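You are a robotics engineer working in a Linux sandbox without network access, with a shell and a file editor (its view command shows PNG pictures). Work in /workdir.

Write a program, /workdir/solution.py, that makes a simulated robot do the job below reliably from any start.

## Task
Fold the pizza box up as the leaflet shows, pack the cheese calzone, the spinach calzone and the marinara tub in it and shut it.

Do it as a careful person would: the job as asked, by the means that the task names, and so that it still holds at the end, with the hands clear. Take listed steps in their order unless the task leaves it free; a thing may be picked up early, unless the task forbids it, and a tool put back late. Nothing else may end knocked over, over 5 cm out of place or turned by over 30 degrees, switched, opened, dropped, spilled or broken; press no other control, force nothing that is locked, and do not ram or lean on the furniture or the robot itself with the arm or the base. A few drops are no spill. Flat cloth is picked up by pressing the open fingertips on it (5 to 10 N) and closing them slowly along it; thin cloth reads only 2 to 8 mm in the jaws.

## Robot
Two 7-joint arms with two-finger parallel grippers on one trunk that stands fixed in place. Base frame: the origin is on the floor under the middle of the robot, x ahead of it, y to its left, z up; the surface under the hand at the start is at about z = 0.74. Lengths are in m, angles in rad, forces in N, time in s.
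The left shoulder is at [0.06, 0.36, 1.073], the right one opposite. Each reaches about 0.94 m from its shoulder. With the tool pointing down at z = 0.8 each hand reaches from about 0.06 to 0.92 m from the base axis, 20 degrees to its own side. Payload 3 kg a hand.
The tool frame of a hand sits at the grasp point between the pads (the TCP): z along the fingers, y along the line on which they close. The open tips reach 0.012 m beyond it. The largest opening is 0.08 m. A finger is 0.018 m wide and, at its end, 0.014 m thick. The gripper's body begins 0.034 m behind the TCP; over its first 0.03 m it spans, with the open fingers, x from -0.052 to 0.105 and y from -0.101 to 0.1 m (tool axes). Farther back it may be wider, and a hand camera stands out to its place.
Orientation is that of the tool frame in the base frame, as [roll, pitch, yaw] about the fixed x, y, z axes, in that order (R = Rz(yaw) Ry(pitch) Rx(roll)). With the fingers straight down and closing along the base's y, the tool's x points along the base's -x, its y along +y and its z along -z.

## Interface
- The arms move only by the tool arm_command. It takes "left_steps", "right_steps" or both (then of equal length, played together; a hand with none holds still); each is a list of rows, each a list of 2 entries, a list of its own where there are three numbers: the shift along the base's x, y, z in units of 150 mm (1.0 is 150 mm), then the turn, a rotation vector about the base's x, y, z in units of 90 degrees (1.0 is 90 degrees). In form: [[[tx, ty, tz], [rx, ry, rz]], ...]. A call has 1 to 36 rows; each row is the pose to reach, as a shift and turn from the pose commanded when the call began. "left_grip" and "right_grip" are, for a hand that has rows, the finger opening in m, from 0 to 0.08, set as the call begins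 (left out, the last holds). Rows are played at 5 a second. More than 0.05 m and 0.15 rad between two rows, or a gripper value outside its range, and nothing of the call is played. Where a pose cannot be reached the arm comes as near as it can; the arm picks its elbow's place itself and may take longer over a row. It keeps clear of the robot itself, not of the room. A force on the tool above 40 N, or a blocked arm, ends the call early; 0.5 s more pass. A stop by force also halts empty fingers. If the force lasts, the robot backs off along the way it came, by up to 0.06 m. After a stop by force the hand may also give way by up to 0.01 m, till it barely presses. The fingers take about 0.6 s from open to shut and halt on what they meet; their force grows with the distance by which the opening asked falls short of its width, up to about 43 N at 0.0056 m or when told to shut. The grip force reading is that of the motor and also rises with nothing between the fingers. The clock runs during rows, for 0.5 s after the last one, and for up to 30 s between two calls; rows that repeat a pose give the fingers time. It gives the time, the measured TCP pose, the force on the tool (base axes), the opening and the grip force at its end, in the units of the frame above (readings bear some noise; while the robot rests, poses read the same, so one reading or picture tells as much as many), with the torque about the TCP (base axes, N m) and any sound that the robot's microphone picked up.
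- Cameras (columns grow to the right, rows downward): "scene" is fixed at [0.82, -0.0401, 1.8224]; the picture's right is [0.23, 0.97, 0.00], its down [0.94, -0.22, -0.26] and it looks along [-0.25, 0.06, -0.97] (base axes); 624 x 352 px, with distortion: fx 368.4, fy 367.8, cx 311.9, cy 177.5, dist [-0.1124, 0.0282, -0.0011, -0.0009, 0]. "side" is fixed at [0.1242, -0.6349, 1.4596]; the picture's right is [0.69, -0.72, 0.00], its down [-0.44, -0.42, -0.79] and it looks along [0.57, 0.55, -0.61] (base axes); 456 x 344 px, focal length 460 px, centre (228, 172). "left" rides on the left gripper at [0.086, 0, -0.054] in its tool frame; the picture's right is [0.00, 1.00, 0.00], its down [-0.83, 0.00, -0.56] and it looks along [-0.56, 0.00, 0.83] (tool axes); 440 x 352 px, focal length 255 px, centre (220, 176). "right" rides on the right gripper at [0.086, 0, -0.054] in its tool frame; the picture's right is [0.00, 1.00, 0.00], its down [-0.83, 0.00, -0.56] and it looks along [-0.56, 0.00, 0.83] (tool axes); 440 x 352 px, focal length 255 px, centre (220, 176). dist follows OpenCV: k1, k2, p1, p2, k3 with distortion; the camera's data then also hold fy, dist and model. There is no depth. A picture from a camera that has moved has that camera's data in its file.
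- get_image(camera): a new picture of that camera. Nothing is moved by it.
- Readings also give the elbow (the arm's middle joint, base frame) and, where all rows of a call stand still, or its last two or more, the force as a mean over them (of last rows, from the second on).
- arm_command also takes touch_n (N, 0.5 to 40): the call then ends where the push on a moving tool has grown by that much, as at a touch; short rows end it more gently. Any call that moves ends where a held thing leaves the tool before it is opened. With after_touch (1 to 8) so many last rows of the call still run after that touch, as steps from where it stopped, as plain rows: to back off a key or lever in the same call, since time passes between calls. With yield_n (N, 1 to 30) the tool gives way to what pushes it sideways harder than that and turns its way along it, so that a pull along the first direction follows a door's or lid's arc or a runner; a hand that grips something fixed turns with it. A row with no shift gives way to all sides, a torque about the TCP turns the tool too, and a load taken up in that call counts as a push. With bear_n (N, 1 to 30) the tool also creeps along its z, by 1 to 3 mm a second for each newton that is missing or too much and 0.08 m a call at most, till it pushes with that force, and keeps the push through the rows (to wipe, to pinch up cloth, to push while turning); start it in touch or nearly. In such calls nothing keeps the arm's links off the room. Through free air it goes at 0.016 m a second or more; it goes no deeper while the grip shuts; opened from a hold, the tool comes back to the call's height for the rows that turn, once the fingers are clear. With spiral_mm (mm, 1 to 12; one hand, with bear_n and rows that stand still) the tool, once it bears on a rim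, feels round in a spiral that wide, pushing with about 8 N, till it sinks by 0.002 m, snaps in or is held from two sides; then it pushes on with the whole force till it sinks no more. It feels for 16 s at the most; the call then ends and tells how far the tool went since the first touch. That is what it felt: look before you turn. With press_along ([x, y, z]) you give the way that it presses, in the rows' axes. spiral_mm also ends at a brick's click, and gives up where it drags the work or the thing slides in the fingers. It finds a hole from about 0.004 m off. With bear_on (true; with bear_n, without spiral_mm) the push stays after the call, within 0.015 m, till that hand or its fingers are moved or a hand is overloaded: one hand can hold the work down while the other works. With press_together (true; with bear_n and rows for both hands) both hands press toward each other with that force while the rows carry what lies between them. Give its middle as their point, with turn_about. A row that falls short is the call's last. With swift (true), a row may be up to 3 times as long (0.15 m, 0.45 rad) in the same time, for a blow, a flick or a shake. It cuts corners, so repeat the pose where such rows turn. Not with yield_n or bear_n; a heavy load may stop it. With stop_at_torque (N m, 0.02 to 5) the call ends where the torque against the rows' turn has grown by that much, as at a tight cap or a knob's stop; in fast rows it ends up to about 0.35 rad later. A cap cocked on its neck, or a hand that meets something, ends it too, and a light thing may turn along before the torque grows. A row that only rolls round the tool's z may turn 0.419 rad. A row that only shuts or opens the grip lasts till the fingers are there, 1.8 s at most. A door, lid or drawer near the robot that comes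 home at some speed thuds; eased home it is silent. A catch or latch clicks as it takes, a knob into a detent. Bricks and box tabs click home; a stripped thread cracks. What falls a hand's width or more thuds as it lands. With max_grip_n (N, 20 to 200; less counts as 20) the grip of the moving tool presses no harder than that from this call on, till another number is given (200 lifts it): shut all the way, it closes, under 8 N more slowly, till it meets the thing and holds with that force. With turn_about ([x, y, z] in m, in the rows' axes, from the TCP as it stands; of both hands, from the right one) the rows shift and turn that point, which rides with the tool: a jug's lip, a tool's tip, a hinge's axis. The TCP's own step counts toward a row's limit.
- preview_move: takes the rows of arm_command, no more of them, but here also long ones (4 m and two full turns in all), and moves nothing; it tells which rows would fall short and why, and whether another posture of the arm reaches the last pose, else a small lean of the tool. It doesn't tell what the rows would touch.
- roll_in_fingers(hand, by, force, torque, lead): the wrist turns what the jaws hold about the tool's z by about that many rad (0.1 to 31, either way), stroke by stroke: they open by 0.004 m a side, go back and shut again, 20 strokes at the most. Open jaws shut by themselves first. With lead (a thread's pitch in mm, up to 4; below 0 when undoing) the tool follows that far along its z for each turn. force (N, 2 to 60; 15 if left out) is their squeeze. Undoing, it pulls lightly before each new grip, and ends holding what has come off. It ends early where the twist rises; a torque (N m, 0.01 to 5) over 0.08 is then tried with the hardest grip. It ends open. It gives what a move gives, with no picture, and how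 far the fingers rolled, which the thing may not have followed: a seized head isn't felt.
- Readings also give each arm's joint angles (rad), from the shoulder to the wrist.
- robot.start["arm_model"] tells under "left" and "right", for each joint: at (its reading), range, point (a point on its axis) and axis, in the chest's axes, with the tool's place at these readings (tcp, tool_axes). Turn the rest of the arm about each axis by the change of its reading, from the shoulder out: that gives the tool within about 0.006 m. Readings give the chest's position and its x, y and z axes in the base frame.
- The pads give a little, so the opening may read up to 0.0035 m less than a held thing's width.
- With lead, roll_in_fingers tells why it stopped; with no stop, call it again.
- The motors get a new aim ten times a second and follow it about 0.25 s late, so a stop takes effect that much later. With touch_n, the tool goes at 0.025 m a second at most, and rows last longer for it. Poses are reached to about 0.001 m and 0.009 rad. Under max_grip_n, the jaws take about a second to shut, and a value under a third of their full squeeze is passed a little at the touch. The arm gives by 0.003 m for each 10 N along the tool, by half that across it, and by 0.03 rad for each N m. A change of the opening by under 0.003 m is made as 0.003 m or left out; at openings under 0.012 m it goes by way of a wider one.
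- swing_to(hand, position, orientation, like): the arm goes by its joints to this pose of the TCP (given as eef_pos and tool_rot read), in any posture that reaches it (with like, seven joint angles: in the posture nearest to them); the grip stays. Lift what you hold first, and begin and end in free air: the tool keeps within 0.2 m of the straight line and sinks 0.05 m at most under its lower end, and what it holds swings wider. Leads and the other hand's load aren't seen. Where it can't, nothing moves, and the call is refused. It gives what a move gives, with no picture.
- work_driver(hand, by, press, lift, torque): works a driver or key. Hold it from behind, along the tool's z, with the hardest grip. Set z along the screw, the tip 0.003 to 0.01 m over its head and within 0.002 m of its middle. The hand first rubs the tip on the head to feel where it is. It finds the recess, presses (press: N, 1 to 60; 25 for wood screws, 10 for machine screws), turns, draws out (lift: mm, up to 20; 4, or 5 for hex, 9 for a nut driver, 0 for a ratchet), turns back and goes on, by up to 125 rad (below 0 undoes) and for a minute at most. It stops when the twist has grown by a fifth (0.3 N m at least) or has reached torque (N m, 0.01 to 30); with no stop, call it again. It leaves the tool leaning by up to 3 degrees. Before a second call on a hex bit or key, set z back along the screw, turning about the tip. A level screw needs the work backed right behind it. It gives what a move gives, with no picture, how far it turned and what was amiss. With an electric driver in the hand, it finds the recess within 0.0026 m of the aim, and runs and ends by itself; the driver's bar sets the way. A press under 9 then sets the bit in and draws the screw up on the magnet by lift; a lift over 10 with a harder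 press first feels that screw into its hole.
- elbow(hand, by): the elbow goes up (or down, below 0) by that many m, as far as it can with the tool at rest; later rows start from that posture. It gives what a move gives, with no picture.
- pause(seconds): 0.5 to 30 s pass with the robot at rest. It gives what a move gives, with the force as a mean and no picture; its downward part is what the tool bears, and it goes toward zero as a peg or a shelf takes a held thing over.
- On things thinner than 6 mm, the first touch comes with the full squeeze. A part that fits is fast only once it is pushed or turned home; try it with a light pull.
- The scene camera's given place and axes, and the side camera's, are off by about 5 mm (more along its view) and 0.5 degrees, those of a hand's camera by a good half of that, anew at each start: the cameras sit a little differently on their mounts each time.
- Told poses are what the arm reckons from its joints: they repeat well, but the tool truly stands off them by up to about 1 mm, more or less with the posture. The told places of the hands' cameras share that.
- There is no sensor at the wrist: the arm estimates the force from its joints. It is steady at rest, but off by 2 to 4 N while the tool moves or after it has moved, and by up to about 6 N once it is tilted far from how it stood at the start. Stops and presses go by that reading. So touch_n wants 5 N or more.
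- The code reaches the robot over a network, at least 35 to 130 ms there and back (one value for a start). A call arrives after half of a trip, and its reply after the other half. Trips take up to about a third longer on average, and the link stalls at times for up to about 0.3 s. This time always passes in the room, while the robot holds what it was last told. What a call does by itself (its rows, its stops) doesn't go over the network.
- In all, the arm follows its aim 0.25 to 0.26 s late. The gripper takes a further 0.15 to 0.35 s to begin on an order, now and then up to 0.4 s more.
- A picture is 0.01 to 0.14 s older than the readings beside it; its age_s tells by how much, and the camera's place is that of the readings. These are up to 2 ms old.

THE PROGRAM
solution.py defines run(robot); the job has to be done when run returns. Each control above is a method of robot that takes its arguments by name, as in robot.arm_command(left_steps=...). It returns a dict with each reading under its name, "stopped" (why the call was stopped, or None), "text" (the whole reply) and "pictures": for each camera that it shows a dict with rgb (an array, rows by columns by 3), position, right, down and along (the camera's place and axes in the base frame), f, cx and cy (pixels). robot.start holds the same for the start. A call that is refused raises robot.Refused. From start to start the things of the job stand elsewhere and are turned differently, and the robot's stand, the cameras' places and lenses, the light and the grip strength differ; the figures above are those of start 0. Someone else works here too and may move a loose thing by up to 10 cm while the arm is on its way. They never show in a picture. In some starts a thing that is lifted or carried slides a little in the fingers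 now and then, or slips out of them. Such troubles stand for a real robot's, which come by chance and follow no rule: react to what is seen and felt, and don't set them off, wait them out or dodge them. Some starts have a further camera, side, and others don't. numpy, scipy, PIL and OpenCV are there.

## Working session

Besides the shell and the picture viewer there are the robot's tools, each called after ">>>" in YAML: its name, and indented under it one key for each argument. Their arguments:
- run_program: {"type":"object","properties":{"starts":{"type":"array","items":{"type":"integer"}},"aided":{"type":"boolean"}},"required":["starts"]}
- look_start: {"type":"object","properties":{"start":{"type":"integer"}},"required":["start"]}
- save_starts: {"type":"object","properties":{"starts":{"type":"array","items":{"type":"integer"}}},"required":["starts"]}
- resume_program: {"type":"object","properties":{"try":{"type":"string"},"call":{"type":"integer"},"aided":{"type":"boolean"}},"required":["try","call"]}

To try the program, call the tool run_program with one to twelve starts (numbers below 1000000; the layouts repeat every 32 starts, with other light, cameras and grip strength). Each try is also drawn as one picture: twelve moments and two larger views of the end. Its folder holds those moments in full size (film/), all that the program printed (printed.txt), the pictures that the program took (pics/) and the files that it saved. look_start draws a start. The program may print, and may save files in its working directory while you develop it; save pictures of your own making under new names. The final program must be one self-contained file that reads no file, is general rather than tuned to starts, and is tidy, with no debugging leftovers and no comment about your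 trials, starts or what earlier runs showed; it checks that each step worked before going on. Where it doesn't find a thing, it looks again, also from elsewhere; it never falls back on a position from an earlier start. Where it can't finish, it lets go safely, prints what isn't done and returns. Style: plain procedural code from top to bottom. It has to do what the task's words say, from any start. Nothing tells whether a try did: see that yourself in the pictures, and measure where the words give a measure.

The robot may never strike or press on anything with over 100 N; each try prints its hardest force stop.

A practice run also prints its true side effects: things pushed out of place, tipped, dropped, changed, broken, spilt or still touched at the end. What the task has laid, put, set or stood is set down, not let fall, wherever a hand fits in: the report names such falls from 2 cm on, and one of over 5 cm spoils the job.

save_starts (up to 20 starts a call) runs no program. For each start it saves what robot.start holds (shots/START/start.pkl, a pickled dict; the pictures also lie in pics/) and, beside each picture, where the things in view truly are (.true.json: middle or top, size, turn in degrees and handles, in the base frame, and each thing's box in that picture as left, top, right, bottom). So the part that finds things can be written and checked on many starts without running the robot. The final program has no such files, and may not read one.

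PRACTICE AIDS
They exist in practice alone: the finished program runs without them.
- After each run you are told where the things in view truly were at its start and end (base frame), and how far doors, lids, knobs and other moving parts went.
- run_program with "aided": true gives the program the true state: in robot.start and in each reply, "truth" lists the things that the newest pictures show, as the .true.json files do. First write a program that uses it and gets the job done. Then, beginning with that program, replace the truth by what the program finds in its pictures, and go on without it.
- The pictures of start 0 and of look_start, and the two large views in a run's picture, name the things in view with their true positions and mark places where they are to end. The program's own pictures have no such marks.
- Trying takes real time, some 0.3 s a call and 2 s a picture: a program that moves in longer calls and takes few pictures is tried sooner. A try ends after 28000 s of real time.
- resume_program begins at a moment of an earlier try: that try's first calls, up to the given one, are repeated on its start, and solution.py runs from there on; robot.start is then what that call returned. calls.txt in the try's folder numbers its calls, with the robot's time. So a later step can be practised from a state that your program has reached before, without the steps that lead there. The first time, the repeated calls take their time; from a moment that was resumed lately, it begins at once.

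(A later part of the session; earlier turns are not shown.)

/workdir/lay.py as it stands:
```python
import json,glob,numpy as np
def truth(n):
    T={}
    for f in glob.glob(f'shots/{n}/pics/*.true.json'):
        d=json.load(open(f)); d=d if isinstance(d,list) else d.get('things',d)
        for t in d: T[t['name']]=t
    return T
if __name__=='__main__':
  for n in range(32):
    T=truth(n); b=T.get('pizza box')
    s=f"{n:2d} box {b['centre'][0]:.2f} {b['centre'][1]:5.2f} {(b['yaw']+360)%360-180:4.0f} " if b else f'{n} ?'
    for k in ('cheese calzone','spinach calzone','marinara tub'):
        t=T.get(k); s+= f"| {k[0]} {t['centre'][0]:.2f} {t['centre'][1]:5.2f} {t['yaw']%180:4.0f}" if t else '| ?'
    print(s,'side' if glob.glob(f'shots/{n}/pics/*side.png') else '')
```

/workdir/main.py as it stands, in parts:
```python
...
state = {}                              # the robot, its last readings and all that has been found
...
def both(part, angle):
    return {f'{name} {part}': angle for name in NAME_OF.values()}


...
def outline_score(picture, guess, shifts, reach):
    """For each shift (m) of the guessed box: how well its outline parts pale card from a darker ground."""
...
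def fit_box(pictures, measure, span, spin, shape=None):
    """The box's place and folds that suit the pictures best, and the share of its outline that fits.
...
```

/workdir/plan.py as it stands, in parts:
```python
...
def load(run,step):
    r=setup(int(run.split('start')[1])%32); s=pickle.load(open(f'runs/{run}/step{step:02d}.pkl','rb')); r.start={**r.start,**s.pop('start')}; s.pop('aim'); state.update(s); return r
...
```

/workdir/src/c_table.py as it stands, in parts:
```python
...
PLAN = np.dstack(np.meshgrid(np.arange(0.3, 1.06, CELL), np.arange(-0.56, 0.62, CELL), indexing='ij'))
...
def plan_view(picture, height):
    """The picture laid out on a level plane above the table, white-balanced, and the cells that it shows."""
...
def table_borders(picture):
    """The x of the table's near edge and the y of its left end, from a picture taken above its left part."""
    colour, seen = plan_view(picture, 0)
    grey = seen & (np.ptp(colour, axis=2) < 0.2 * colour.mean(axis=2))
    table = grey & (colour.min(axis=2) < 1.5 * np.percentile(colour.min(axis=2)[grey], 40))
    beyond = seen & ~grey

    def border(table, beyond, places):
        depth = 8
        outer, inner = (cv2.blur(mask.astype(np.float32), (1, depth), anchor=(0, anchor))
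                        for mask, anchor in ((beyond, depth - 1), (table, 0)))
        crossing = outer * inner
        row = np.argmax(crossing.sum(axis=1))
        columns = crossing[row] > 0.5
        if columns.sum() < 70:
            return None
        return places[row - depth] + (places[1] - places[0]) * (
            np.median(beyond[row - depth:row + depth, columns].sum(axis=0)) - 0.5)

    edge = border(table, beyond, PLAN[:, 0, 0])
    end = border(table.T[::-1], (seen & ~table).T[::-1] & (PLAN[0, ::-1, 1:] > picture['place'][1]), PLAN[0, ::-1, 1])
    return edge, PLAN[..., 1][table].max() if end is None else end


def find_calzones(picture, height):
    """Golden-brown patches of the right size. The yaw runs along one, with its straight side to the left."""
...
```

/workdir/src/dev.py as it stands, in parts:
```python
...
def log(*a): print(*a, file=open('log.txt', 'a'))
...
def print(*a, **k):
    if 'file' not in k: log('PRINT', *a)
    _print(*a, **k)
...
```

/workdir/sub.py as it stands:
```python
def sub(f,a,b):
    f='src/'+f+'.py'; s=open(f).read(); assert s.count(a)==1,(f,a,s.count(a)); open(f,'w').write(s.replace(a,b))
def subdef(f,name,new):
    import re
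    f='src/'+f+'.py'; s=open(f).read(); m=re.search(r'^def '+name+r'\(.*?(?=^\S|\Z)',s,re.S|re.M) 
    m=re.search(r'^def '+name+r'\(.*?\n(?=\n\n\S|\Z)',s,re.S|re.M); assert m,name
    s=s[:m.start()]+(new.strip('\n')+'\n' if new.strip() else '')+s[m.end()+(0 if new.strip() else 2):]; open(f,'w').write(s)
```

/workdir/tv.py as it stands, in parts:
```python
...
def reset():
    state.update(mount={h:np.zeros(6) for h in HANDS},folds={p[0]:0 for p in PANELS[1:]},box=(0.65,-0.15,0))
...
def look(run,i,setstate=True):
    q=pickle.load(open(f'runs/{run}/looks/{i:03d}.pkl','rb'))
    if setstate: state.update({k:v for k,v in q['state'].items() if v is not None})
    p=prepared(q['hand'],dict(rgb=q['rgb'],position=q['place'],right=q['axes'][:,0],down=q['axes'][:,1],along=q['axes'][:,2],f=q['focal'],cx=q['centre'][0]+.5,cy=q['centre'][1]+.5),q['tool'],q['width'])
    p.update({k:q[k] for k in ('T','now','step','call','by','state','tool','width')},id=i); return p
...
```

```bash
cd /workdir && cat src/b_vision.py; sed -n 75,200p src/c_table.py
```

```text
# ---------------------------------------------------------------- pictures

def snap(hand):
    """A picture from a hand's camera, with a mask of the pixels that the fingers leave free."""
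    wait(0.5)
    return prepared(hand, state['robot'].get_image(camera=hand)['pictures'][hand], measured(hand), opening(hand))


def prepared(hand, shot, tool, width):
    picture = dict(hand=hand, rgb=shot['rgb'].astype(np.float32), place=np.array(shot['position']),
                   axes=np.column_stack([shot['right'], shot['down'], shot['along']]),
                   focal=shot['f'], centre=vec(shot['cx'], shot['cy']) - 0.5)
    pale = picture['rgb'].min(axis=2) - 0.6 * np.ptp(picture['rgb'], axis=2)
    picture['pale'] = cv2.GaussianBlur(pale.clip(0), (0, 0), 0.6)
    free = np.zeros(picture['pale'].shape, np.uint8)
    free[3:-3, 3:-3] = 1
    for side in (-1, 1):
        finger = [(x, side * (width / 2 + y), z) for x in (-12, 12)
                  for y, z in ((-4, 14), (18, 14), (-4, -34), (32, -34))]
        pixels = project(picture, tool[0] + np.array(finger) / 1000 @ tool[1].T, np.zeros(6))
        cv2.fillConvexPoly(free, cv2.convexHull(pixels.astype(np.int32)), 0)
    picture['free'] = free.astype(np.float32)
    return picture


def project(picture, points, mount=None):
    """Pixels of points; mount is the camera's offset from its told place (mm, then degrees)."""
    mount = state['mount'][picture['hand']] if mount is None else mount
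    seen = (points - picture['place']) @ picture['axes'] - mount[:3] / 1000
    seen = seen @ Rotation.from_rotvec(np.radians(mount[3:])).as_matrix()
    return picture['centre'] + picture['focal'] * seen[..., :2] / np.maximum(seen[..., 2:], 0.02)


def sample(image, pixels):
    """The image's values at pixels given as rows by columns by 2; zero outside it."""
    return cv2.remap(image, pixels.astype(np.float32), None, cv2.INTER_LINEAR)


def view_pose(target, distance, heading, slant):
    """Hand pose whose camera sees the target clear of the fingers, looking toward heading at a slant from above."""
    c, s = cos_sin(slant)
    axes = yawed(heading) @ turn((0, 1, 0), CAMERA_TILT - slant - 8) @ DOWN
    return target - distance * yawed(heading) @ vec(s, 0, -c) - axes @ CAMERA_AT, axes


def view(hand, target, distance, heading, slant):
    """A picture of the target from the wanted direction, or from the nearest one that the arm can reach."""
    poses = (view_pose(target, distance, heading + swerve, slant + steeper)
             for swerve in (0, 20, -20, 40, -40, 70, -70) for steeper in (0, -10, 10))
    pose = next((pose for pose in poses if can_follow(hand, [pose])), None)
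    if pose is None:
        raise Setback('there is no place to look from')
    park(OTHER[hand])
    travel(hand, pose)
    if opening(hand) < 75:
        grip(hand, 80)
    return snap(hand)


# ---------------------------------------------------------------- seeing the box

def blank_panels():
    """The panels of the flat blank: name, parent, a point of the hinge, the way away from it, convex outlines."""
    def band(half, y0, y1):
        return [(-half, y0), (half, y0), (half, y1), (-half, y1)]

    tabs = [[(s * 33, 207), (s * 67, 207), (s * 67, 210), (s * 33, 210)] for s in (-1, 1)]
    panels = [('floor', None, (0, 0), (0, 1), [band(91.5, -96.6, 96.6)]),
              ('front wall', 'floor', (0, 96.6), (0, 1), [band(91.5, 96.6, 149.6)]),
              ('wall top', 'front wall', (0, 149.6), (0, 1), [band(88, 149.6, 156.4)]),
              ('inner wall', 'wall top', (0, 156.4), (0, 1), [band(86.3, 156.4, 207)] + tabs),
              ('back wall', 'floor', (0, -96.6), (0, -1), [band(91.5, -96.6, -149.5)]),
              ('lid', 'back wall', (0, -149.5), (0, -1), [band(87, -149.5, -332.6)]),
              ('lid flap', 'lid', (0, -332.6), (0, -1), [[(-81, -332.6), (81, -332.6), (70, -377.3), (-70, -377.3)]])]
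    wing = [(87, -156.5), (104, -163.5), (116, -176), (125, -191), (131, -208), (131, -308), (87, -325)]
    ear = [(94, 93.2), (142, 93.2), (142, 134), (132, 153), (94, 153)]
    for s, name in NAME_OF.items():
        wall = [(s * x, y) for x, y in ((91.5, -93.2), (143.5, -93.2), (143.5, 93.2), (91.5, 93.2))]
        panels.append((name + ' side', 'floor', (s * 91.5, 0), (s, 0), [wall]))
        panels.append((name + ' lid wing', 'lid', (s * 87, 0), (s, 0), [[(s * x, y) for x, y in wing]]))
        for end in (-1, 1):
            panels.append((ear_name(s, end), name + ' side', (0, end * 93.2), (0, end),
                           [[(s * x, end * y) for x, y in ear]]))
    return panels


def both(part, angle):
    return {f'{name} {part}': angle for name in NAME_OF.values()}


def ear_name(side, end):
    return NAME_OF[side] + (' front ear' if end > 0 else ' back ear')


PANELS = blank_panels()


def box_slabs(guess):
    """The corners (base frame) of every piece of card; guess gives x, y (mm), yaw and the folds' angles."""
    frames = {None: (vec(guess['x'], guess['y'], TABLE_Z * 1000 + 1.5), yawed(guess['yaw']))}
    slabs = []
    for name, parent, hinge, (dx, dy), outlines in PANELS:
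        place, axes = frames[parent]
        pivot, folded = vec(*hinge, 0), axes @ turn((dy, -dx, 0), guess.get(name, 0))
        frames[name] = place + (axes - folded) @ pivot, folded
        for outline in outlines:
            corners = np.array([(x, y, z) for z in (-1.5, 1.5) for x, y in outline])
            slabs.append((frames[name][0] + corners @ folded.T) / 1000)
    return slabs


def silhouette(picture, slabs, spacing=0.005):
    """Points on the outline of the box's white faces, as weights of the slabs' corners, and the outward directions."""
    corners = np.vstack(slabs)
    pixels = project(picture, corners)
    weights, normals, hulls, first = [], [], [], 0
    for slab in slabs:
        half = len(slab) // 2
        face = first + np.arange(half) + half * (np.dot(slab[half] - slab[0], picture['place'] - slab[0]) > 0)
        ring = face[cv2.convexHull(pixels[face].astype(np.float32), returnPoints=False)[:, 0]]
        along = pixels[np.roll(ring, -1)] - pixels[ring]
        outward = np.column_stack([along[:, 1], -along[:, 0]]) / (np.linalg.norm(along, axis=1)[:, None] + 1e-9)
        hulls.append((outward, np.sum(outward * pixels[ring], axis=1)))
        for a, b, normal in zip(ring, np.roll(ring, -1), outward):
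            count = int(np.linalg.norm(corners[a] - corners[b]) / spacing)
            for part in (np.arange(count) + 0.5) / max(count, 1):
                weights.append(np.zeros(len(corners)))
                weights[-1][[a, b]] = 1 - part, part
                normals.append(normal)
        first += len(slab)
    weights, normals = np.array(weights), np.array(normals)
    points = project(picture, weights @ corners)
    open_air = np.ones(len(points), bool)
    for (outward, offsets), reach in itertools.product(hulls, (1, 4)):
        open_air &= ((points + reach * normals) @ outward.T - offsets).max(axis=1) > 0
    return weights[open_air], normals[open_air]


def outline_score(picture, guess, shifts, reach):
    """For each shift (m) of the guessed box: how well its outline parts pale card from a darker ground."""
    slabs = box_slabs(guess)
    weights, normals = silhouette(picture, slabs, 0.005 if len(shifts) == 1 else 0.012)
    pixels = project(picture, weights @ np.vstack(slabs) + shifts[:, None])
    pale = cv2.GaussianBlur(picture['pale'], (0, 0), reach / 2.5)
    inside, outside = sample(pale, pixels - reach * normals), sample(pale, pixels + reach * normals)
    seen = sample(picture['free'], pixels - reach * normals) * sample(picture['free'], pixels + reach * normals)
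    return np.sum(seen * (np.clip((inside - outside) / (0.3 * inside + 1), 0, 1) - 0.35), axis=1)


def edge_offsets(picture, pixels, normals, reach):
    """How far outward of each pixel the card's edge lies, whether there is one, and whether the pixel is in view."""
    offsets = np.arange(-reach - 1, reach + 1.25, 0.25)
    lines = pixels[:, None] + offsets[:, None] * normals[:, None]
    profile = sample(picture['pale'], lines)
    drop = profile[:, :-8] - profile[:, 8:]
    offsets, rows = offsets[4:-4], np.arange(len(pixels))
    peak = np.argmax(drop * (1 - 0.4 * np.abs(offsets) / reach), axis=1)
    near = np.clip(drop - 0.6 * drop[rows, peak][:, None], 0, None) * (np.abs(offsets - offsets[peak][:, None]) < 1.6)
    seen = sample(picture['free'], lines).min(axis=1) > 0.99
    return near @ offsets / (near.sum(axis=1) + 1e-9), seen & (drop[rows, peak] > 6 + 0.08 * profile[rows, peak]), seen


def fit_outline(pictures, guess, spreads, reaches=(8, 5, 3, 2, 2)):
    """Adjust the values named in spreads, each about that uncertain, till the outline lies on the card's edges.

    Returns the new guess and the share of the visible outline that fits. Values named (hand, 0..5) are the
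    offsets of that hand's camera."""
    names, spread = list(spreads), np.array(list(spreads.values()))
    prior = np.array([guess[name] for name in names], float)
    values = prior.copy()

    def pixels_for(values, outlines):
        trial = {**guess, **dict(zip(names, values))}
        corners = np.vstack(box_slabs(trial))
        mounts = {hand: vec(*[trial.get((hand, k), state['mount'][hand][k]) for k in range(6)]) for hand in HANDS}
        return [project(picture, weights @ corners, mounts[picture['hand']])
                for picture, (weights, _) in zip(pictures, outlines)]

    for reach in reaches:
        slabs = box_slabs({**guess, **dict(zip(names, values))})
        outlines = [silhouette(picture, slabs) for picture in pictures]
        pixels, normals = pixels_for(values, outlines), [outward for _, outward in outlines]
        edges = [edge_offsets(*each, reach) for each in zip(pictures, pixels, normals)]
        miss, found, seen = (np.concatenate(part) for part in zip(*edges))
        slopes = np.column_stack([
            np.sum((np.vstack(pixels_for(values + nudge, outlines)) - np.vstack(pixels)) * np.vstack(normals), axis=1)
            for nudge in 0.1 * np.eye(len(names))]) / 0.1
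        change = np.zeros(len(names))
        for _ in range(5):
            trust = found / (1 + ((miss - slopes @ change) / (0.25 * reach)) ** 2) ** 2
            change = np.linalg.solve(slopes.T * trust @ slopes + np.diag(spread ** -2.0),
                                     slopes.T * trust @ miss + (prior - values) / spread ** 2)
        values = values + change
    fitting = found & (np.abs(miss - slopes @ change) < 1.2)
    return {**guess, **dict(zip(names, values))}, fitting.sum() / max(seen.sum(), 100)


def likely_places(pictures, guess, span, spin):
    """The best few guesses for the box within span (mm) and spin (degrees) of this one."""
    steps = np.linspace(-span, span, 2 * int(np.ceil(span / 10)) + 1)
    shifts = np.array([(x, y, 0) for x in steps for y in steps])
    found = []
    for yaw in guess['yaw'] + np.arange(-spin, spin + 1, 3):
        score = sum(outline_score(picture, {**guess, 'yaw': yaw}, shifts / 1000, 6) for picture in pictures)
        x, y, _ = shifts[np.argmax(score)]
        found.append((score.max(), {**guess, 'x': guess['x'] + x, 'y': guess['y'] + y, 'yaw': wrap(yaw)}))
    return [place for _, place in sorted(found, key=lambda each: -each[0])[:1 if span < 50 else 4]]


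def likely_folds(pictures, guess, wanted):
    """The guess with the wanted folds at the angles that suit the pictures best, from flat to fully made."""
    for name, most in wanted.items():
        trials = [guess] + [{**guess, name: angle} for angle in range(0, min(most + 8, 92), 3)]
        scores = [sum(outline_score(picture, trial, np.zeros((1, 3)), 2)[0] for picture in pictures) for trial in trials]
        scores[0] += 6
        guess = trials[np.argmax(scores)]
    return guess


def fit_box(pictures, measure, span, spin, shape=None):
    """The box's place and folds that suit the pictures best, and the share of its outline that fits.

    The search begins from the known folds, but for those that shape gives."""
    x, y, yaw = state['box']
    folds = {**state['folds'], **(shape or {})}
    guess = {'x': x * 1000, 'y': y * 1000, 'yaw': yaw, **folds}
    spreads = {'x': 20, 'y': 20, 'yaw': 5, **{name: 2 for name, angle in folds.items() if angle}}
    fits = [fit_outline(pictures, place, spreads) for place in likely_places(pictures, guess, span, spin)]
    guess, share = max(fits, key=lambda fit: fit[1])
    if not measure:
        return guess, share
    guess = likely_folds(pictures, {**guess, **folds}, measure)
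    return fit_outline(pictures, guess, {**spreads, **dict.fromkeys(measure, 6)}, (4, 3, 2, 2))
    colour, seen = plan_view(picture, height)
    pale = cv2.GaussianBlur(colour.min(axis=2), (0, 0), 0.7)
    red = (colour[..., 0] > 1.5 * colour[..., 1:].max(axis=2)) & (colour[..., 1] < 1.35 * colour[..., 2])

    def ring(image, radius):
        shifts = [np.round(vec(*cos_sin(angle)) * radius / CELL).astype(int) for angle in range(0, 360, 15)]
        return np.array([np.roll(image, shift, axis=(0, 1)) for shift in shifts])

    inside, outside = ring(pale, 0.0235), ring(pale, 0.0305)
    score = np.clip((inside - outside) / (0.4 * inside), 0, 1).mean(axis=0)
    score += np.minimum(ring(red & seen, 0.0305).mean(axis=0), 0.3)
    score *= ring(seen, 0.0305).all(axis=0) & on_table(0.01) & (inside.min(axis=0) > 0.7 * inside.max(axis=0))
    best = np.unravel_index(np.argmax(score), score.shape)
    if score[best] < 0.76:
        return []
    near = (np.linalg.norm(PLAN - PLAN[best], axis=2) < 0.01) * np.clip(score - 0.8 * score[best], 0, None)
    return [dict(kind='tub', at=np.tensordot(near, PLAN, 2) / near.sum(), yaw=0.0)]


def find_food(picture):
    found = find_calzones(picture, 0.012) + find_tub(picture, 0.029)
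    for item in found:
        item['range'] = np.linalg.norm(item['at'] - picture['place'][:2])
    return found


def cells_of(points):
    """The plan's columns and rows at these points."""
    return np.round((points[..., 1::-1] - PLAN[0, 0, ::-1]) / CELL).astype(np.int32)


def value_at(plan, points):
    cells = cells_of(points)
    return plan[np.clip(cells[..., 1], 0, plan.shape[0] - 1), np.clip(cells[..., 0], 0, plan.shape[1] - 1)]


def grown(plan, margin):
    size = 2 * round(margin / CELL) + 1
    return cv2.dilate(plan.astype(np.float32), cv2.getStructuringElement(cv2.MORPH_ELLIPSE, (size, size)))


def box_heights(box):
    """A plan of how high the box would stand over the table at this place."""
    heights = np.zeros(PLAN.shape[:2], np.float32)
    slabs = box_slabs({'x': box[0] * 1000, 'y': box[1] * 1000, 'yaw': box[2], **state['folds']})
    for slab in sorted(slabs, key=lambda corners: corners[:, 2].max()):
        cv2.fillConvexPoly(heights, cv2.convexHull(cells_of(slab)), slab[:, 2].max() - TABLE_Z)
    return heights


def leaflet_heights(pictures):
    """A plan of how high the leaflet stands: a broad white thing beyond the blank, leaning away from its foot."""
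    blank = grown(box_heights(state['box']), 0.008) > 0
    white = np.zeros(PLAN.shape[:2], bool)
    for picture in pictures:
        colour, seen = plan_view(picture, 0)
        pale, table = colour.min(axis=2), seen & on_table(0.01)
        least = max(1.5 * np.percentile(pale[table & ~blank], 35), 0.75 * np.percentile(pale[table], 98))
        patch = (table & ~blank & (pale > least)).astype(np.uint8)
        patch = cv2.morphologyEx(patch, cv2.MORPH_CLOSE, np.ones((3, 3), np.uint8))
        white |= cv2.erode(patch, np.ones((4, 45), np.uint8), borderValue=0) > 0
    white = cv2.dilate(white.astype(np.uint8), np.ones((6, 45), np.uint8)) > 0
    return np.cumsum(np.maximum.accumulate(white, axis=0), axis=0) * CELL * np.tan(np.radians(60))
```

```bash
cd /workdir && for r in runs/067* runs/068*; do grep -q "STEP 14" $r/log.txt || continue; echo $r $(grep -o "edge 0.[0-9]*" $r/log.txt) $(awk '/STEP 14/{exit} /^FIT/{l=$0} END{print l}' $r/log.txt | cut -d' ' -f5-); awk '/STEP 14/{f=1} f' $r/log.txt | grep "tuck_wings:146[45]" | cut -c28-170; done; python3 - <<'EOF'
import pickle
for i in (53,54,55):
    q=pickle.load(open(f'/workdir/runs/068_start14/looks/{i:03d}.pkl','rb')); print({k[10:]:t['now'] for k,t in q['T'].items() if 'now' in t}, q['state']['folds'])
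EOF
```

```text
runs/067_start2 edge 0.4530 0.89 at (599.7 -1.0 -89.8) err (1.5 -1.0 -0.8) {'back wall': (30, 30.3)} TRUE {}
:1464  L(-111.7 -282.7 69.3) F(-0.1 -3.0 2.7) op0.0/16.7 R(112.1 -282.9 70.6) F(-2.2 -0.4 -0.8) op0.0/17.0
:1465  L(-70.2 -279.8 75.1) F(-7.2 -3.3 1.3) op0.0/15.7 R(70.4 -279.9 75.3) F(6.5 0.7 -0.4) op0.0/16.7
runs/067_start3 edge 0.5010 0.83 at (599.9 -1.0 -90.4) err (0.7 0.0 -0.4) {'back wall': (30, 29.5)} TRUE {}
:1464  L(-111.4 -283.8 68.3) F(-5.0 1.4 -0.1) op0.0/28.8 R(112.0 -284.1 68.5) F(2.2 -1.2 -0.5) op0.0/28.5
:1465  L(-70.0 -281.1 72.9) F(-10.5 -1.6 -0.1) op0.0/28.4 R(70.4 -280.8 73.5) F(11.0 -5.6 0.0) op0.0/28.6
runs/067_start5 edge 0.5010 0.91 at (601.7 -5.0 -90.3) err (0.5 -2.0 -0.3) {'back wall': (29, 29.3)} TRUE {}
:1464  L(-111.4 -284.0 66.9) F(0.5 -3.1 0.3) op0.0/16.6 R(111.6 -283.5 66.6) F(-2.3 0.8 -0.1) op0.0/24.4
:1465  L(-68.7 -281.5 72.2) F(-3.8 -3.2 1.5) op0.0/17.0 R(68.1 -280.6 71.4) F(1.4 0.7 0.7) op0.0/24.3
runs/067_start56 edge 0.4510 0.87 at (599.2 -2.3 -89.9) err (1.0 -1.3 0.1) {'back wall': (29, 29.5)} TRUE {}
:1464  L(-111.4 -283.9 66.2) F(-1.4 -2.1 -0.3) op0.0/18.3 R(112.1 -284.1 66.9) F(-1.1 -1.7 -1.7) op0.0/18.4
:1465  L(-69.4 -280.8 72.1) F(-5.7 -1.7 0.6) op0.0/17.9 R(69.7 -281.5 72.2) F(3.4 -0.1 -2.9) op0.0/18.3
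runs/067_start8 edge 0.4510 0.90 at (601.0 -2.6 -90.4) err (2.8 -0.6 -0.4) {'back wall': (31, 29.6)} TRUE {}
:1464  L(-112.0 -282.1 72.8) F(-3.8 -2.4 1.8) op0.0/15.5 R(112.0 -282.0 73.5) F(1.8 -1.5 1.9) op0.0/22.8
:1465  L(-68.8 -278.1 78.2) F(-8.8 -1.6 0.7) op0.0/15.1 R(69.4 -278.8 78.5) F(7.8 -1.8 1.3) op0.0/23.1
runs/067_start9 edge 0.4510 0.90 at (599.5 -3.5 -90.9) err (2.3 -1.5 0.1) {'back wall': (29, 28.4)} TRUE {}
:1464  L(-112.2 -284.4 66.2) F(-0.4 -0.8 -3.7) op0.0/26.4 R(111.6 -284.7 66.4) F(2.1 -1.6 0.0) op0.0/26.4
:1465  L(-69.3 -281.4 71.4) F(-4.5 -1.2 -4.7) op0.0/26.5 R(69.1 -281.6 71.1) F(4.1 -0.4 -1.7) op0.0/26.5
runs/068_start11 edge 0.4990 0.88 at (599.1 -1.8 -89.9) err (0.9 -0.8 0.1) {'back wall': (26, 26.9)} TRUE {}
:1464  L(-111.9 -287.8 57.6) F(-2.1 -0.2 0.6) op0.0/32.9 R(111.3 -287.1 57.2) F(0.1 -2.7 -3.0) op0.0/32.9
:1465  L(-68.6 -284.7 62.8) F(-6.9 0.1 2.5) op0.0/33.1 R(69.4 -284.0 62.6) F(4.0 -4.3 -3.1) op0.0/32.8
runs/068_start14 edge 0.4510 0.88 at (600.4 -2.6 -90.2) err (1.2 -1.6 -0.2) {'back wall': (29, 29.0)} TRUE {}
:1464  L(-111.5 -284.3 65.9) F(-1.3 -0.7 1.7) op0.0/18.5 R(112.2 -284.2 66.2) F(1.8 -0.4 0.7) op0.0/18.9
:1465  L(-83.6 -279.6 70.0) F(-8.3 -0.6 -1.8) op3.2/1.6 R(84.2 -279.6 70.8) F(6.2 -0.4 -1.3) op0.0/18.7 stopped in row 8 (left hand): the force
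runs/068_start17 edge 0.4510 0.91 at (599.4 -0.7 -90.3) err (1.2 -1.7 -0.3) {'back wall': (29, 29.2)} TRUE {}
:1464  L(-111.3 -284.2 65.6) F(-3.5 0.6 1.6) op0.0/19.4 R(111.8 -285.3 65.2) F(2.6 -5.6 -2.0) op0.0/19.6
:1465  L(-68.4 -281.9 70.8) F(-7.7 1.1 1.8) op0.0/19.9 R(68.9 -282.5 70.5) F(5.2 -6.1 -1.0) op0.0/19.6
runs/068_start18 edge 0.4530 0.88 at (600.3 -1.3 -89.6) err (2.1 -1.3 0.4) {'back wall': (29, 29.1)} TRUE {}
:1464  L(-111.1 -284.6 66.7) F(-3.4 0.0 0.9) op0.0/25.6 R(111.9 -284.5 66.2) F(-0.1 3.8 -1.8) op0.0/25.6
:1465  L(-69.2 -281.1 71.4) F(-12.3 0.6 0.7) op0.0/25.9 R(70.3 -281.6 71.9) F(7.5 2.7 -1.7) op0.0/25.5
runs/068_start22 edge 0.5010 0.86 at (600.7 -0.5 -89.6) err (1.5 0.5 0.4) {'back wall': (30, 29.2)} TRUE {}
:1464  L(-111.2 -284.1 67.4) F(2.5 -2.0 0.6) op0.0/27.1 R(111.6 -284.4 67.8) F(-2.0 -2.3 -0.2) op0.0/27.0
:1465  L(-68.0 -281.1 72.9) F(-1.3 -0.7 -0.4) op0.0/27.5 R(68.1 -281.0 72.2) F(-0.4 -0.6 -1.8) op0.0/27.8
runs/068_start23 edge 0.4530 0.81 at (602.2 0.5 -89.9) err (4.0 -0.5 0.1) {'back wall': (29, 29.6)} TRUE {'right side': 89.2}
:1464  L(-111.6 -285.2 64.6) F(-2.9 2.0 -0.4) op0.0/28.0 R(111.9 -285.0 64.9) F(1.4 -0.8 0.6) op0.0/28.3
:1465  L(-69.0 -281.9 70.1) F(-6.6 1.8 0.3) op0.0/27.6 R(69.2 -281.6 69.6) F(5.6 -0.2 0.5) op0.0/28.7
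runs/068_start25 edge 0.4510 0.88 at (600.3 -4.3 -89.9) err (2.1 -1.3 0.1) {'back wall': (27, 27.5)} TRUE {}
:1464  L(-111.3 -285.9 59.0) F(-2.0 1.2 0.4) op0.0/27.9 R(111.7 -286.7 60.2) F(1.9 -2.0 1.9) op0.0/27.8
:1465  L(-68.0 -283.1 64.1) F(-6.1 0.7 -1.2) op0.0/28.2 R(68.3 -283.9 65.3) F(5.9 -2.0 3.3) op0.0/28.0
runs/068_start28 edge 0.4510 0.89 at (600.7 -3.4 -89.8) err (1.5 -1.4 0.2) {'back wall': (29, 28.9)} TRUE {}
:1464  L(-111.4 -284.9 65.3) F(0.2 -0.3 -3.9) op0.0/20.5 R(112.1 -284.4 65.0) F(1.1 -1.2 1.5) op0.0/20.3
:1465  L(-74.0 -281.1 69.6) F(-15.9 0.0 -4.1) op0.0/20.3 R(74.1 -281.1 69.9) F(14.8 -0.9 2.4) op0.0/19.9
runs/068_start29 edge 0.4510 0.88 at (600.1 -2.1 -90.0) err (1.9 -1.1 -0.0) {'back wall': (25, 26.1)} TRUE {}
:1464  L(-110.8 -288.1 53.1) F(3.1 -1.7 1.0) op0.0/30.3 R(112.3 -288.5 53.8) F(-1.9 -0.4 2.2) op0.0/30.6
:1465  L(-68.6 -285.7 59.2) F(-1.9 -1.3 -0.4) op0.0/30.5 R(69.5 -285.8 59.2) F(1.8 0.4 1.5) op0.0/29.8
{'right lid wing': 54.7, 'lid flap': 60.7, 'inner wall': 88.9, 'wall top': 90.4, 'front wall': 89.5, 'right front ear': 89.6, 'left front ear': 89.6, 'right side': 89.2, 'back wall': 29.0, 'right back ear': 83.5, 'left side': 89.2, 'left back ear': 83.5, 'lid': -1.2, 'left lid wing': 55.4} {'front wall': np.float64(89.91376151897933), 'wall top': 89, 'inner wall': 90, 'back wall': np.float64(28.677437838491134), 'lid': 0, 'lid flap': np.float64(61.80251387629365), 'right side': np.float64(87.6451445945983), 'right lid wing': np.float64(54.32563313229862), 'right back ear': 84, 'right front ear': 90, 'left side': np.float64(91.2365587905697), 'left lid wing': np.float64(57.214499940519346), 'left back ear': 84, 'left front ear': 90}
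{'right lid wing': 54.7, 'lid flap': 60.7, 'inner wall': 88.9, 'wall top': 90.4, 'front wall': 89.5, 'right front ear': 89.6, 'left front ear': 89.6, 'right side': 89.2, 'back wall': 29.0, 'right back ear': 83.5, 'left side': 89.2, 'left back ear': 83.5, 'lid': -1.2, 'left lid wing': 55.4} {'front wall': np.float64(89.91376151897933), 'wall top': 89, 'inner wall': 90, 'back wall': np.float64(28.677437838491134), 'lid': 0, 'lid flap': np.float64(61.80251387629365), 'right side': np.float64(87.6451445945983), 'right lid wing': np.float64(54.32563313229862), 'right back ear': 84, 'right front ear': 90, 'left side': np.float64(91.2365587905697), 'left lid wing': np.float64(57.214499940519346), 'left back ear': 84, 'left front ear': 90}
{'right lid wing': 67.5, 'lid flap': 60.7, 'inner wall': 88.9, 'wall top': 90.3, 'front wall': 89.5, 'right front ear': 89.6, 'left front ear': 89.6, 'right side': 89.1, 'back wall': 27.2, 'right back ear': 83.0, 'left side': 89.1, 'left back ear': 83.0, 'lid': -1.7, 'left lid wing': 65.6} {'front wall': np.float64(89.91376151897933), 'wall top': 89, 'inner wall': 90, 'back wall': np.float64(28.934130057314476), 'lid': 0, 'lid flap': np.float64(61.80251387629365), 'right side': np.float64(87.6451445945983), 'right lid wing': np.float64(54.32563313229862), 'right back ear': 84, 'right front ear': 90, 'left side': np.float64(91.2365587905697), 'left lid wing': np.float64(57.214499940519346), 'left back ear': 84, 'left front ear': 90}
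```

View /workdir/runs/068_start14/film.png

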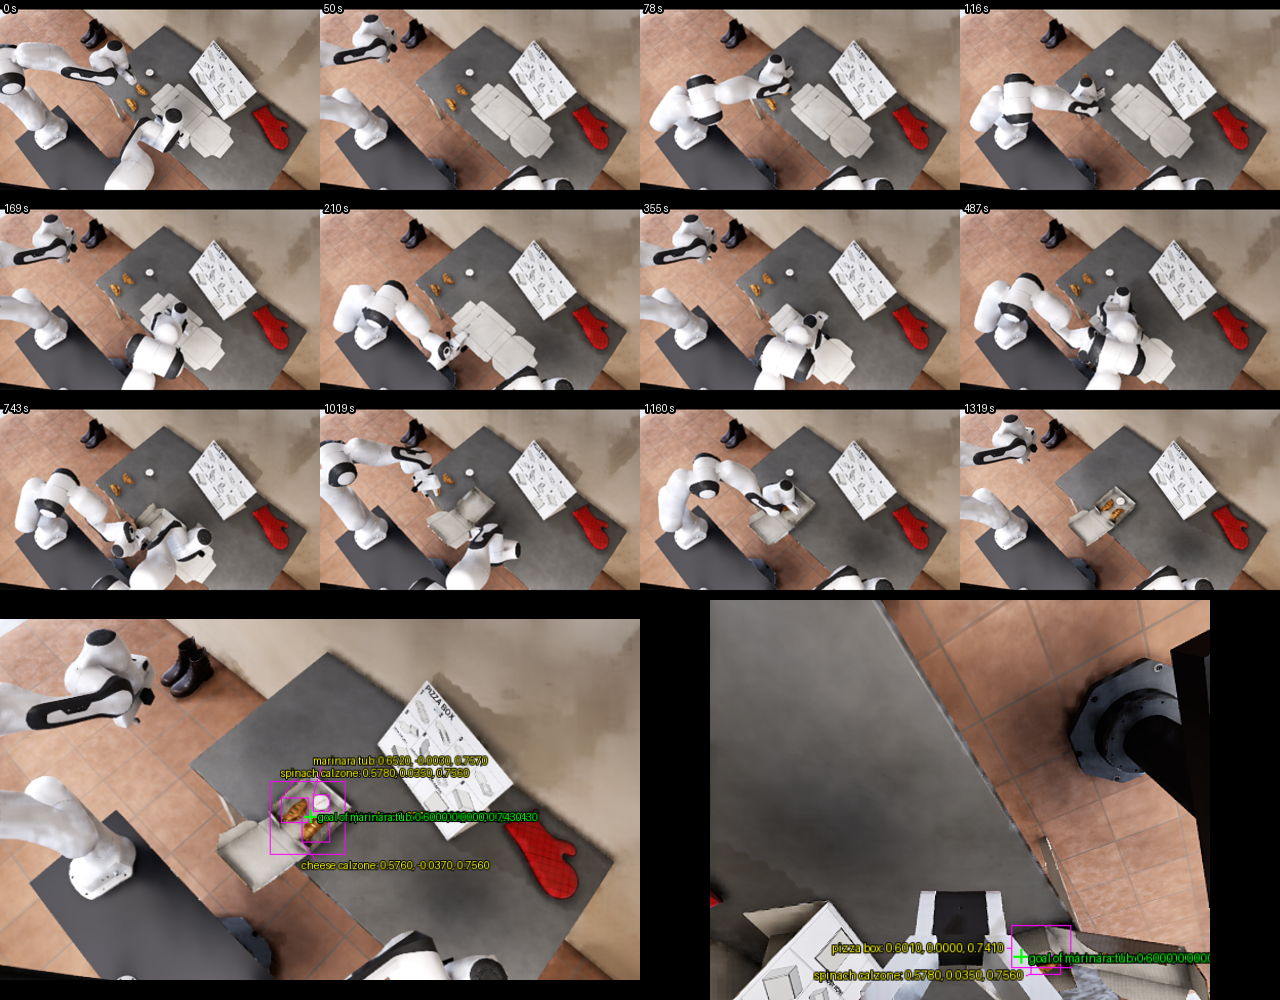

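```bash
cd /workdir && cat > p.py <<'EOF'
from sub import *
sub('c_table','''    grey = seen & (np.ptp(colour, axis=2) < 0.2 * colour.mean(axis=2))
    table = grey & (colour.min(axis=2) < 1.5 * np.percentile(colour.min(axis=2)[grey], 40))
    beyond = seen & ~grey
''','''    warmth, pale = (colour[..., 0] - colour[..., 2]) / colour.mean(axis=2), colour.min(axis=2)
    grey = seen & (np.abs(warmth) < 0.2)
    dark = pale < 1.5 * np.percentile(pale[grey], 40)
    table = grey & dark
    beyond = seen & (warmth > np.where(dark, 0.2, 0.07))        # the tiled floor is reddish, however pale
''')
EOF
PYTHONPATH=. python3 p.py; cat > te.py <<'EOF'
exec(open('tv.py').read())
import os,re
from multiprocessing import Pool
def one(r):
    reset(); 
    try: q=pickle.load(open(f'runs/{r}/looks/010.pkl','rb')); state['mount']=q['state']['mount']
    except Exception: pass
    p=look(r,1,False); e,n=table_borders(p)
    colour,seen=plan_view(p,0); w=(colour[...,0]-colour[...,2])/colour.mean(axis=2)
    E=e or .45; fl=seen&(PLAN[...,0]<E-.004)&(PLAN[...,0]>E-.02)&(PLAN[...,1]>.2)&(PLAN[...,1]<.34); tb=seen&(PLAN[...,0]>E+.004)&(PLAN[...,0]<E+.02)&(PLAN[...,1]>.2)&(PLAN[...,1]<.34)
    old=re.search(r'edge (\S+) end (\S+)',open(f'runs/{r}/log.txt').read())
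    return f"{r:13s} {e and round(e,4)} {n:.3f} old {old and old.groups()} floor {np.percentile(w[fl],(5,50)).round(2).tolist()} pale {np.median(colour.min(axis=2)[fl]):.0f} table {np.percentile(w[tb],(5,50,95)).round(2).tolist()} pale {np.median(colour.min(axis=2)[tb]):.0f}"
runs=[r for r in sorted(os.listdir('runs')) if r>='057' and os.path.exists(f'runs/{r}/step00.pkl') and os.path.exists(f'runs/{r}/looks/001.pkl')]
with Pool(8) as P:
    for s in P.map(one,runs): print(s)
EOF
python3 te.py
```

```text
057_start0    0.451 0.547 old ('0.4510', '0.547') floor [0.36, 0.43] pale 106 table [-0.04, -0.03, -0.02] pale 146
057_start1    0.451 0.447 old ('0.4510', '0.447') floor [0.31, 0.38] pale 129 table [-0.02, -0.01, -0.01] pale 164
057_start21   0.501 0.349 old ('0.5010', '0.349') floor [0.34, 0.43] pale 109 table [-0.03, -0.02, -0.0] pale 147
057_start4    0.451 0.347 old ('0.4510', '0.347') floor [0.33, 0.44] pale 104 table [-0.03, -0.02, -0.0] pale 130
059_start10   0.501 0.447 old ('0.5010', '0.447') floor [0.35, 0.38] pale 134 table [-0.02, -0.01, 0.01] pale 169
059_start15   0.501 0.399 old ('0.5010', '0.399') floor [0.3, 0.36] pale 141 table [-0.08, -0.07, -0.05] pale 127
059_start19   0.501 0.547 old ('0.5010', '0.547') floor [0.39, 0.43] pale 121 table [-0.02, -0.01, 0.01] pale 162
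059_start31   0.451 0.447 old ('0.4510', '0.447') floor [0.31, 0.37] pale 131 table [-0.03, -0.02, -0.01] pale 161
059_start32   0.453 0.545 old ('0.4510', '0.545') floor [0.19, 0.25] pale 160 table [-0.13, -0.11, -0.1] pale 114
059_start33   0.451 0.445 old ('0.4510', '0.445') floor [0.28, 0.35] pale 140 table [-0.03, -0.02, -0.01] pale 148
060_start15   0.501 0.397 old ('0.5010', '0.397') floor [0.31, 0.36] pale 141 table [-0.08, -0.07, -0.05] pale 126
060_start16   0.453 0.449 old ('0.4530', '0.449') floor [0.28, 0.36] pale 133 table [-0.05, -0.04, -0.04] pale 154
060_start38   0.451 0.447 old ('0.4510', '0.447') floor [0.29, 0.36] pale 120 table [-0.08, -0.07, -0.06] pale 123
060_start44   0.501 0.449 old ('0.5010', '0.449') floor [0.37, 0.41] pale 123 table [-0.03, -0.02, -0.01] pale 154
060_start56   0.451 0.347 old ('0.4510', '0.347') floor [0.35, 0.42] pale 112 table [-0.03, -0.02, -0.01] pale 138
060_start7    0.451 0.399 old ('0.4510', '0.399') floor [0.24, 0.29] pale 149 table [-0.0, 0.01, 0.02] pale 170
067_start2    0.453 0.397 old ('0.4530', '0.397') floor [0.3, 0.36] pale 150 table [-0.03, -0.02, -0.0] pale 173
067_start3    0.501 0.449 old ('0.5010', '0.449') floor [0.33, 0.36] pale 137 table [-0.03, -0.02, -0.02] pale 169
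067_start5    0.501 0.545 old ('0.5010', '0.545') floor [0.36, 0.4] pale 128 table [-0.02, -0.02, -0.01] pale 154
067_start56   0.451 0.347 old ('0.4510', '0.347') floor [0.34, 0.42] pale 113 table [-0.04, -0.02, -0.01] pale 138
067_start8    0.451 0.497 old ('0.4510', '0.497') floor [0.31, 0.39] pale 119 table [-0.06, -0.05, -0.04] pale 139
067_start9    0.451 0.447 old ('0.4510', '0.447') floor [0.29, 0.37] pale 144 table [-0.03, -0.02, -0.0] pale 180
068_start11   0.499 0.399 old ('0.4990', '0.399') floor [0.39, 0.44] pale 84 table [-0.06, -0.03, -0.01] pale 111
068_start13   None 0.620 old None floor [-0.02, 0.04] pale 168 table [-0.37, -0.35, -0.2] pale 96
068_start14   0.451 0.447 old ('0.4510', '0.447') floor [0.26, 0.35] pale 142 table [-0.02, -0.01, -0.0] pale 173
068_start17   0.451 0.545 old ('0.4510', '0.545') floor [0.26, 0.4] pale 142 table [-0.02, -0.01, 0.0] pale 170
068_start18   0.453 0.497 old ('0.4530', '0.497') floor [0.2, 0.34] pale 170 table [-0.06, -0.03, -0.02] pale 189
068_start20   0.551 0.499 old ('0.5510', '0.499') floor [0.33, 0.37] pale 151 table [-0.06, -0.05, -0.04] pale 105
068_start22   0.501 0.499 old ('0.5010', '0.499') floor [0.23, 0.26] pale 171 table [-0.09, -0.07, -0.05] pale 140
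068_start23   0.455 0.349 old ('0.4530', '0.349') floor [0.27, 0.36] pale 134 table [-0.01, 0.01, 0.02] pale 143
068_start25   0.451 0.497 old ('0.4510', '0.497') floor [0.25, 0.32] pale 144 table [-0.05, -0.05, -0.04] pale 178
068_start26   None 0.620 old None floor [0.05, 0.08] pale 186 table [0.04, 0.08, 0.14] pale 178
068_start28   0.451 0.447 old ('0.4510', '0.447') floor [0.2, 0.32] pale 175 table [-0.01, -0.01, 0.0] pale 189
068_start29   0.451 0.447 old ('0.4510', '0.447') floor [0.23, 0.32] pale 169 table [-0.03, -0.01, -0.0] pale 166
```

```bash
cd /workdir && cat > tl.py <<'EOF'
exec(open('tv.py').read())
import os,re
from multiprocessing import Pool
SH=[{'back wall': back, 'lid': lid, 'lid flap': flap, **both('lid wing', wings), **both('back ear', 88)} for back, lid, flap, wings in ((90, 91, 88, 88), (90, 58, 60, 87), (50, 35, 65, 62), (25, 5, 60, 58))]
def one(a):
    r,ids=a; reset(); ps=[look(r,i) for i in ids]; T=ps[-1]['T']; out=[]
    for sh in SH:
        g,s=fit_box(ps,{'back wall':90,'lid':90},120,45,sh)
        out.append((round(g['back wall']),round(g['lid']),round(s,2),round(sum(outline_score(p,g,np.zeros((1,3)),2)[0] for p in ps))))
    return r,ids,[T.get('pizza box '+k,{}).get('now') for k in ('back wall','lid')],[tuple(float(x) for x in o) for o in out],[len(find_calzones(p,0.012)) for p in ps]
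jobs=[]
for r in sorted(os.listdir('runs')):
    if r<'059' or not os.path.exists(f'runs/{r}/log.txt'): continue
    t=open(f'runs/{r}/log.txt').read()
    if 'STEP 14' not in t: continue
    for m in sorted(set(re.findall(r'FIT \[(\d+), (\d+)\].*\'lid\': \(',t.split('STEP 14')[1]))): jobs.append((r,[int(x) for x in m]))
jobs=jobs[-26:]
with Pool(8) as P:
    for r,ids,t,o,c in P.map(one,jobs): print(r,t,' '.join('%d/%d s%.2f o%d |'%x for x in o),c)
EOF
time python3 tl.py
```

```text
067_start3 [89.3, 92.7] 88/95 s0.95 o305 | 88/90 s0.89 o298 | 9/39 s0.57 o145 | 49/6 s0.57 o142 | [0, 0]
067_start5 [89.8, 59.8] 89/76 s0.62 o151 | 89/60 s0.95 o239 | 75/92 s0.42 o115 | 90/60 s0.71 o167 | [0, 0]
067_start5 [90.0, 92.1] 88/94 s0.97 o310 | 13/40 s0.58 o139 | 17/33 s0.57 o141 | 89/89 s0.67 o176 | [0, 0]
067_start56 [90.0, 59.5] 89/61 s0.72 o163 | 89/60 s0.92 o235 | 88/75 s0.25 o15 | 26/-1 s0.26 o11 | [0, 0]
067_start56 [89.9, 92.1] 88/95 s0.97 o318 | 35/60 s0.55 o145 | 15/81 s0.55 o146 | 2/4 s0.57 o139 | [0, 0]
067_start8 [90.0, 59.4] 91/59 s0.74 o166 | 91/59 s0.95 o238 | 85/82 s0.26 o26 | 52/4 s0.35 o21 | [0, 0]
067_start8 [90.1, 92.0] 88/94 s0.95 o312 | 35/21 s0.57 o142 | 15/81 s0.57 o148 | 51/4 s0.56 o139 | [0, 0]
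067_start9 [90.0, 60.0] 89/61 s0.64 o161 | 89/61 s0.85 o238 | 78/91 s0.41 o95 | 27/3 s0.27 o-5 | [0, 0]
067_start9 [89.9, 92.2] 88/95 s0.94 o308 | 37/58 s0.59 o147 | 15/81 s0.56 o141 | 51/4 s0.56 o135 | [0, 0]
068_start11 [90.0, 59.0] 90/76 s0.59 o129 | 90/59 s0.95 o239 | 85/81 s0.24 o29 | -1/4 s0.29 o30 | [0, 0]
068_start11 [90.1, 92.0] 89/94 s0.96 o328 | 17/37 s0.57 o146 | 16/35 s0.56 o148 | 50/6 s0.58 o153 | [0, 0]
068_start14 [27.2, -1.7] 90/89 s0.80 o184 | 71/87 s0.24 o1 | 3/34 s0.61 o217 | 26/0 s0.76 o269 | [2, 2]
068_start17 [89.9, 59.5] 90/59 s0.72 o170 | 90/59 s0.93 o238 | 89/69 s0.25 o37 | 0/4 s0.30 o27 | [0, 0]
068_start17 [89.5, 92.6] 87/95 s0.97 o313 | 24/72 s0.59 o155 | 11/40 s0.58 o138 | 84/1 s0.57 o140 | [0, 0]
068_start18 [90.1, 59.6] 90/60 s0.67 o162 | 90/60 s0.87 o235 | 83/82 s0.25 o3 | 27/1 s0.28 o1 | [0, 0]
068_start18 [89.8, 92.3] 88/95 s0.96 o305 | 36/59 s0.56 o144 | 15/82 s0.57 o148 | 50/5 s0.57 o140 | [0, 0]
068_start22 [89.9, 59.7] 90/60 s0.66 o166 | 90/60 s0.91 o238 | 85/80 s0.24 o27 | -2/5 s0.28 o20 | [0, 0]
068_start22 [90.0, 92.1] 88/95 s0.94 o293 | 88/91 s0.87 o290 | 16/22 s0.55 o132 | 51/5 s0.55 o132 | [0, 0]
068_start23 [90.1, 59.4] 93/74 s0.66 o212 | 88/62 s0.83 o224 | 76/87 s0.16 o2 | -1/4 s0.28 o39 | [0, 0]
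068_start23 [89.9, 92.1] 88/95 s0.86 o256 | 36/20 s0.47 o91 | 3/37 s0.44 o74 | 2/4 s0.45 o82 | [0, 0]
068_start25 [90.0, 60.2] 90/61 s0.73 o161 | 90/60 s0.94 o234 | 73/93 s0.43 o116 | 51/5 s0.33 o4 | [0, 0]
068_start25 [90.1, 91.9] 88/95 s0.97 o307 | 88/90 s0.87 o285 | 13/37 s0.57 o144 | 52/4 s0.57 o138 | [0, 0]
068_start28 [90.0, 59.7] 89/76 s0.60 o159 | 90/60 s0.93 o233 | 88/76 s0.24 o15 | 53/6 s0.29 o38 | [0, 0]
068_start28 [89.4, 92.7] 88/95 s0.94 o308 | 88/90 s0.87 o283 | 19/78 s0.56 o142 | 51/6 s0.57 o132 | [0, 0]
068_start29 [90.1, 58.8] 90/59 s0.74 o167 | 90/59 s0.96 o240 | 76/89 s0.20 o16 | 1/5 s0.30 o14 | [0, 0]
068_start29 [90.2, 91.9] 88/94 s0.96 o321 | 36/58 s0.54 o139 | 14/82 s0.56 o139 | 48/7 s0.55 o127 | [0, 0]
real	2m9.822s
user	4m10.277s
sys	0m2.984s
```

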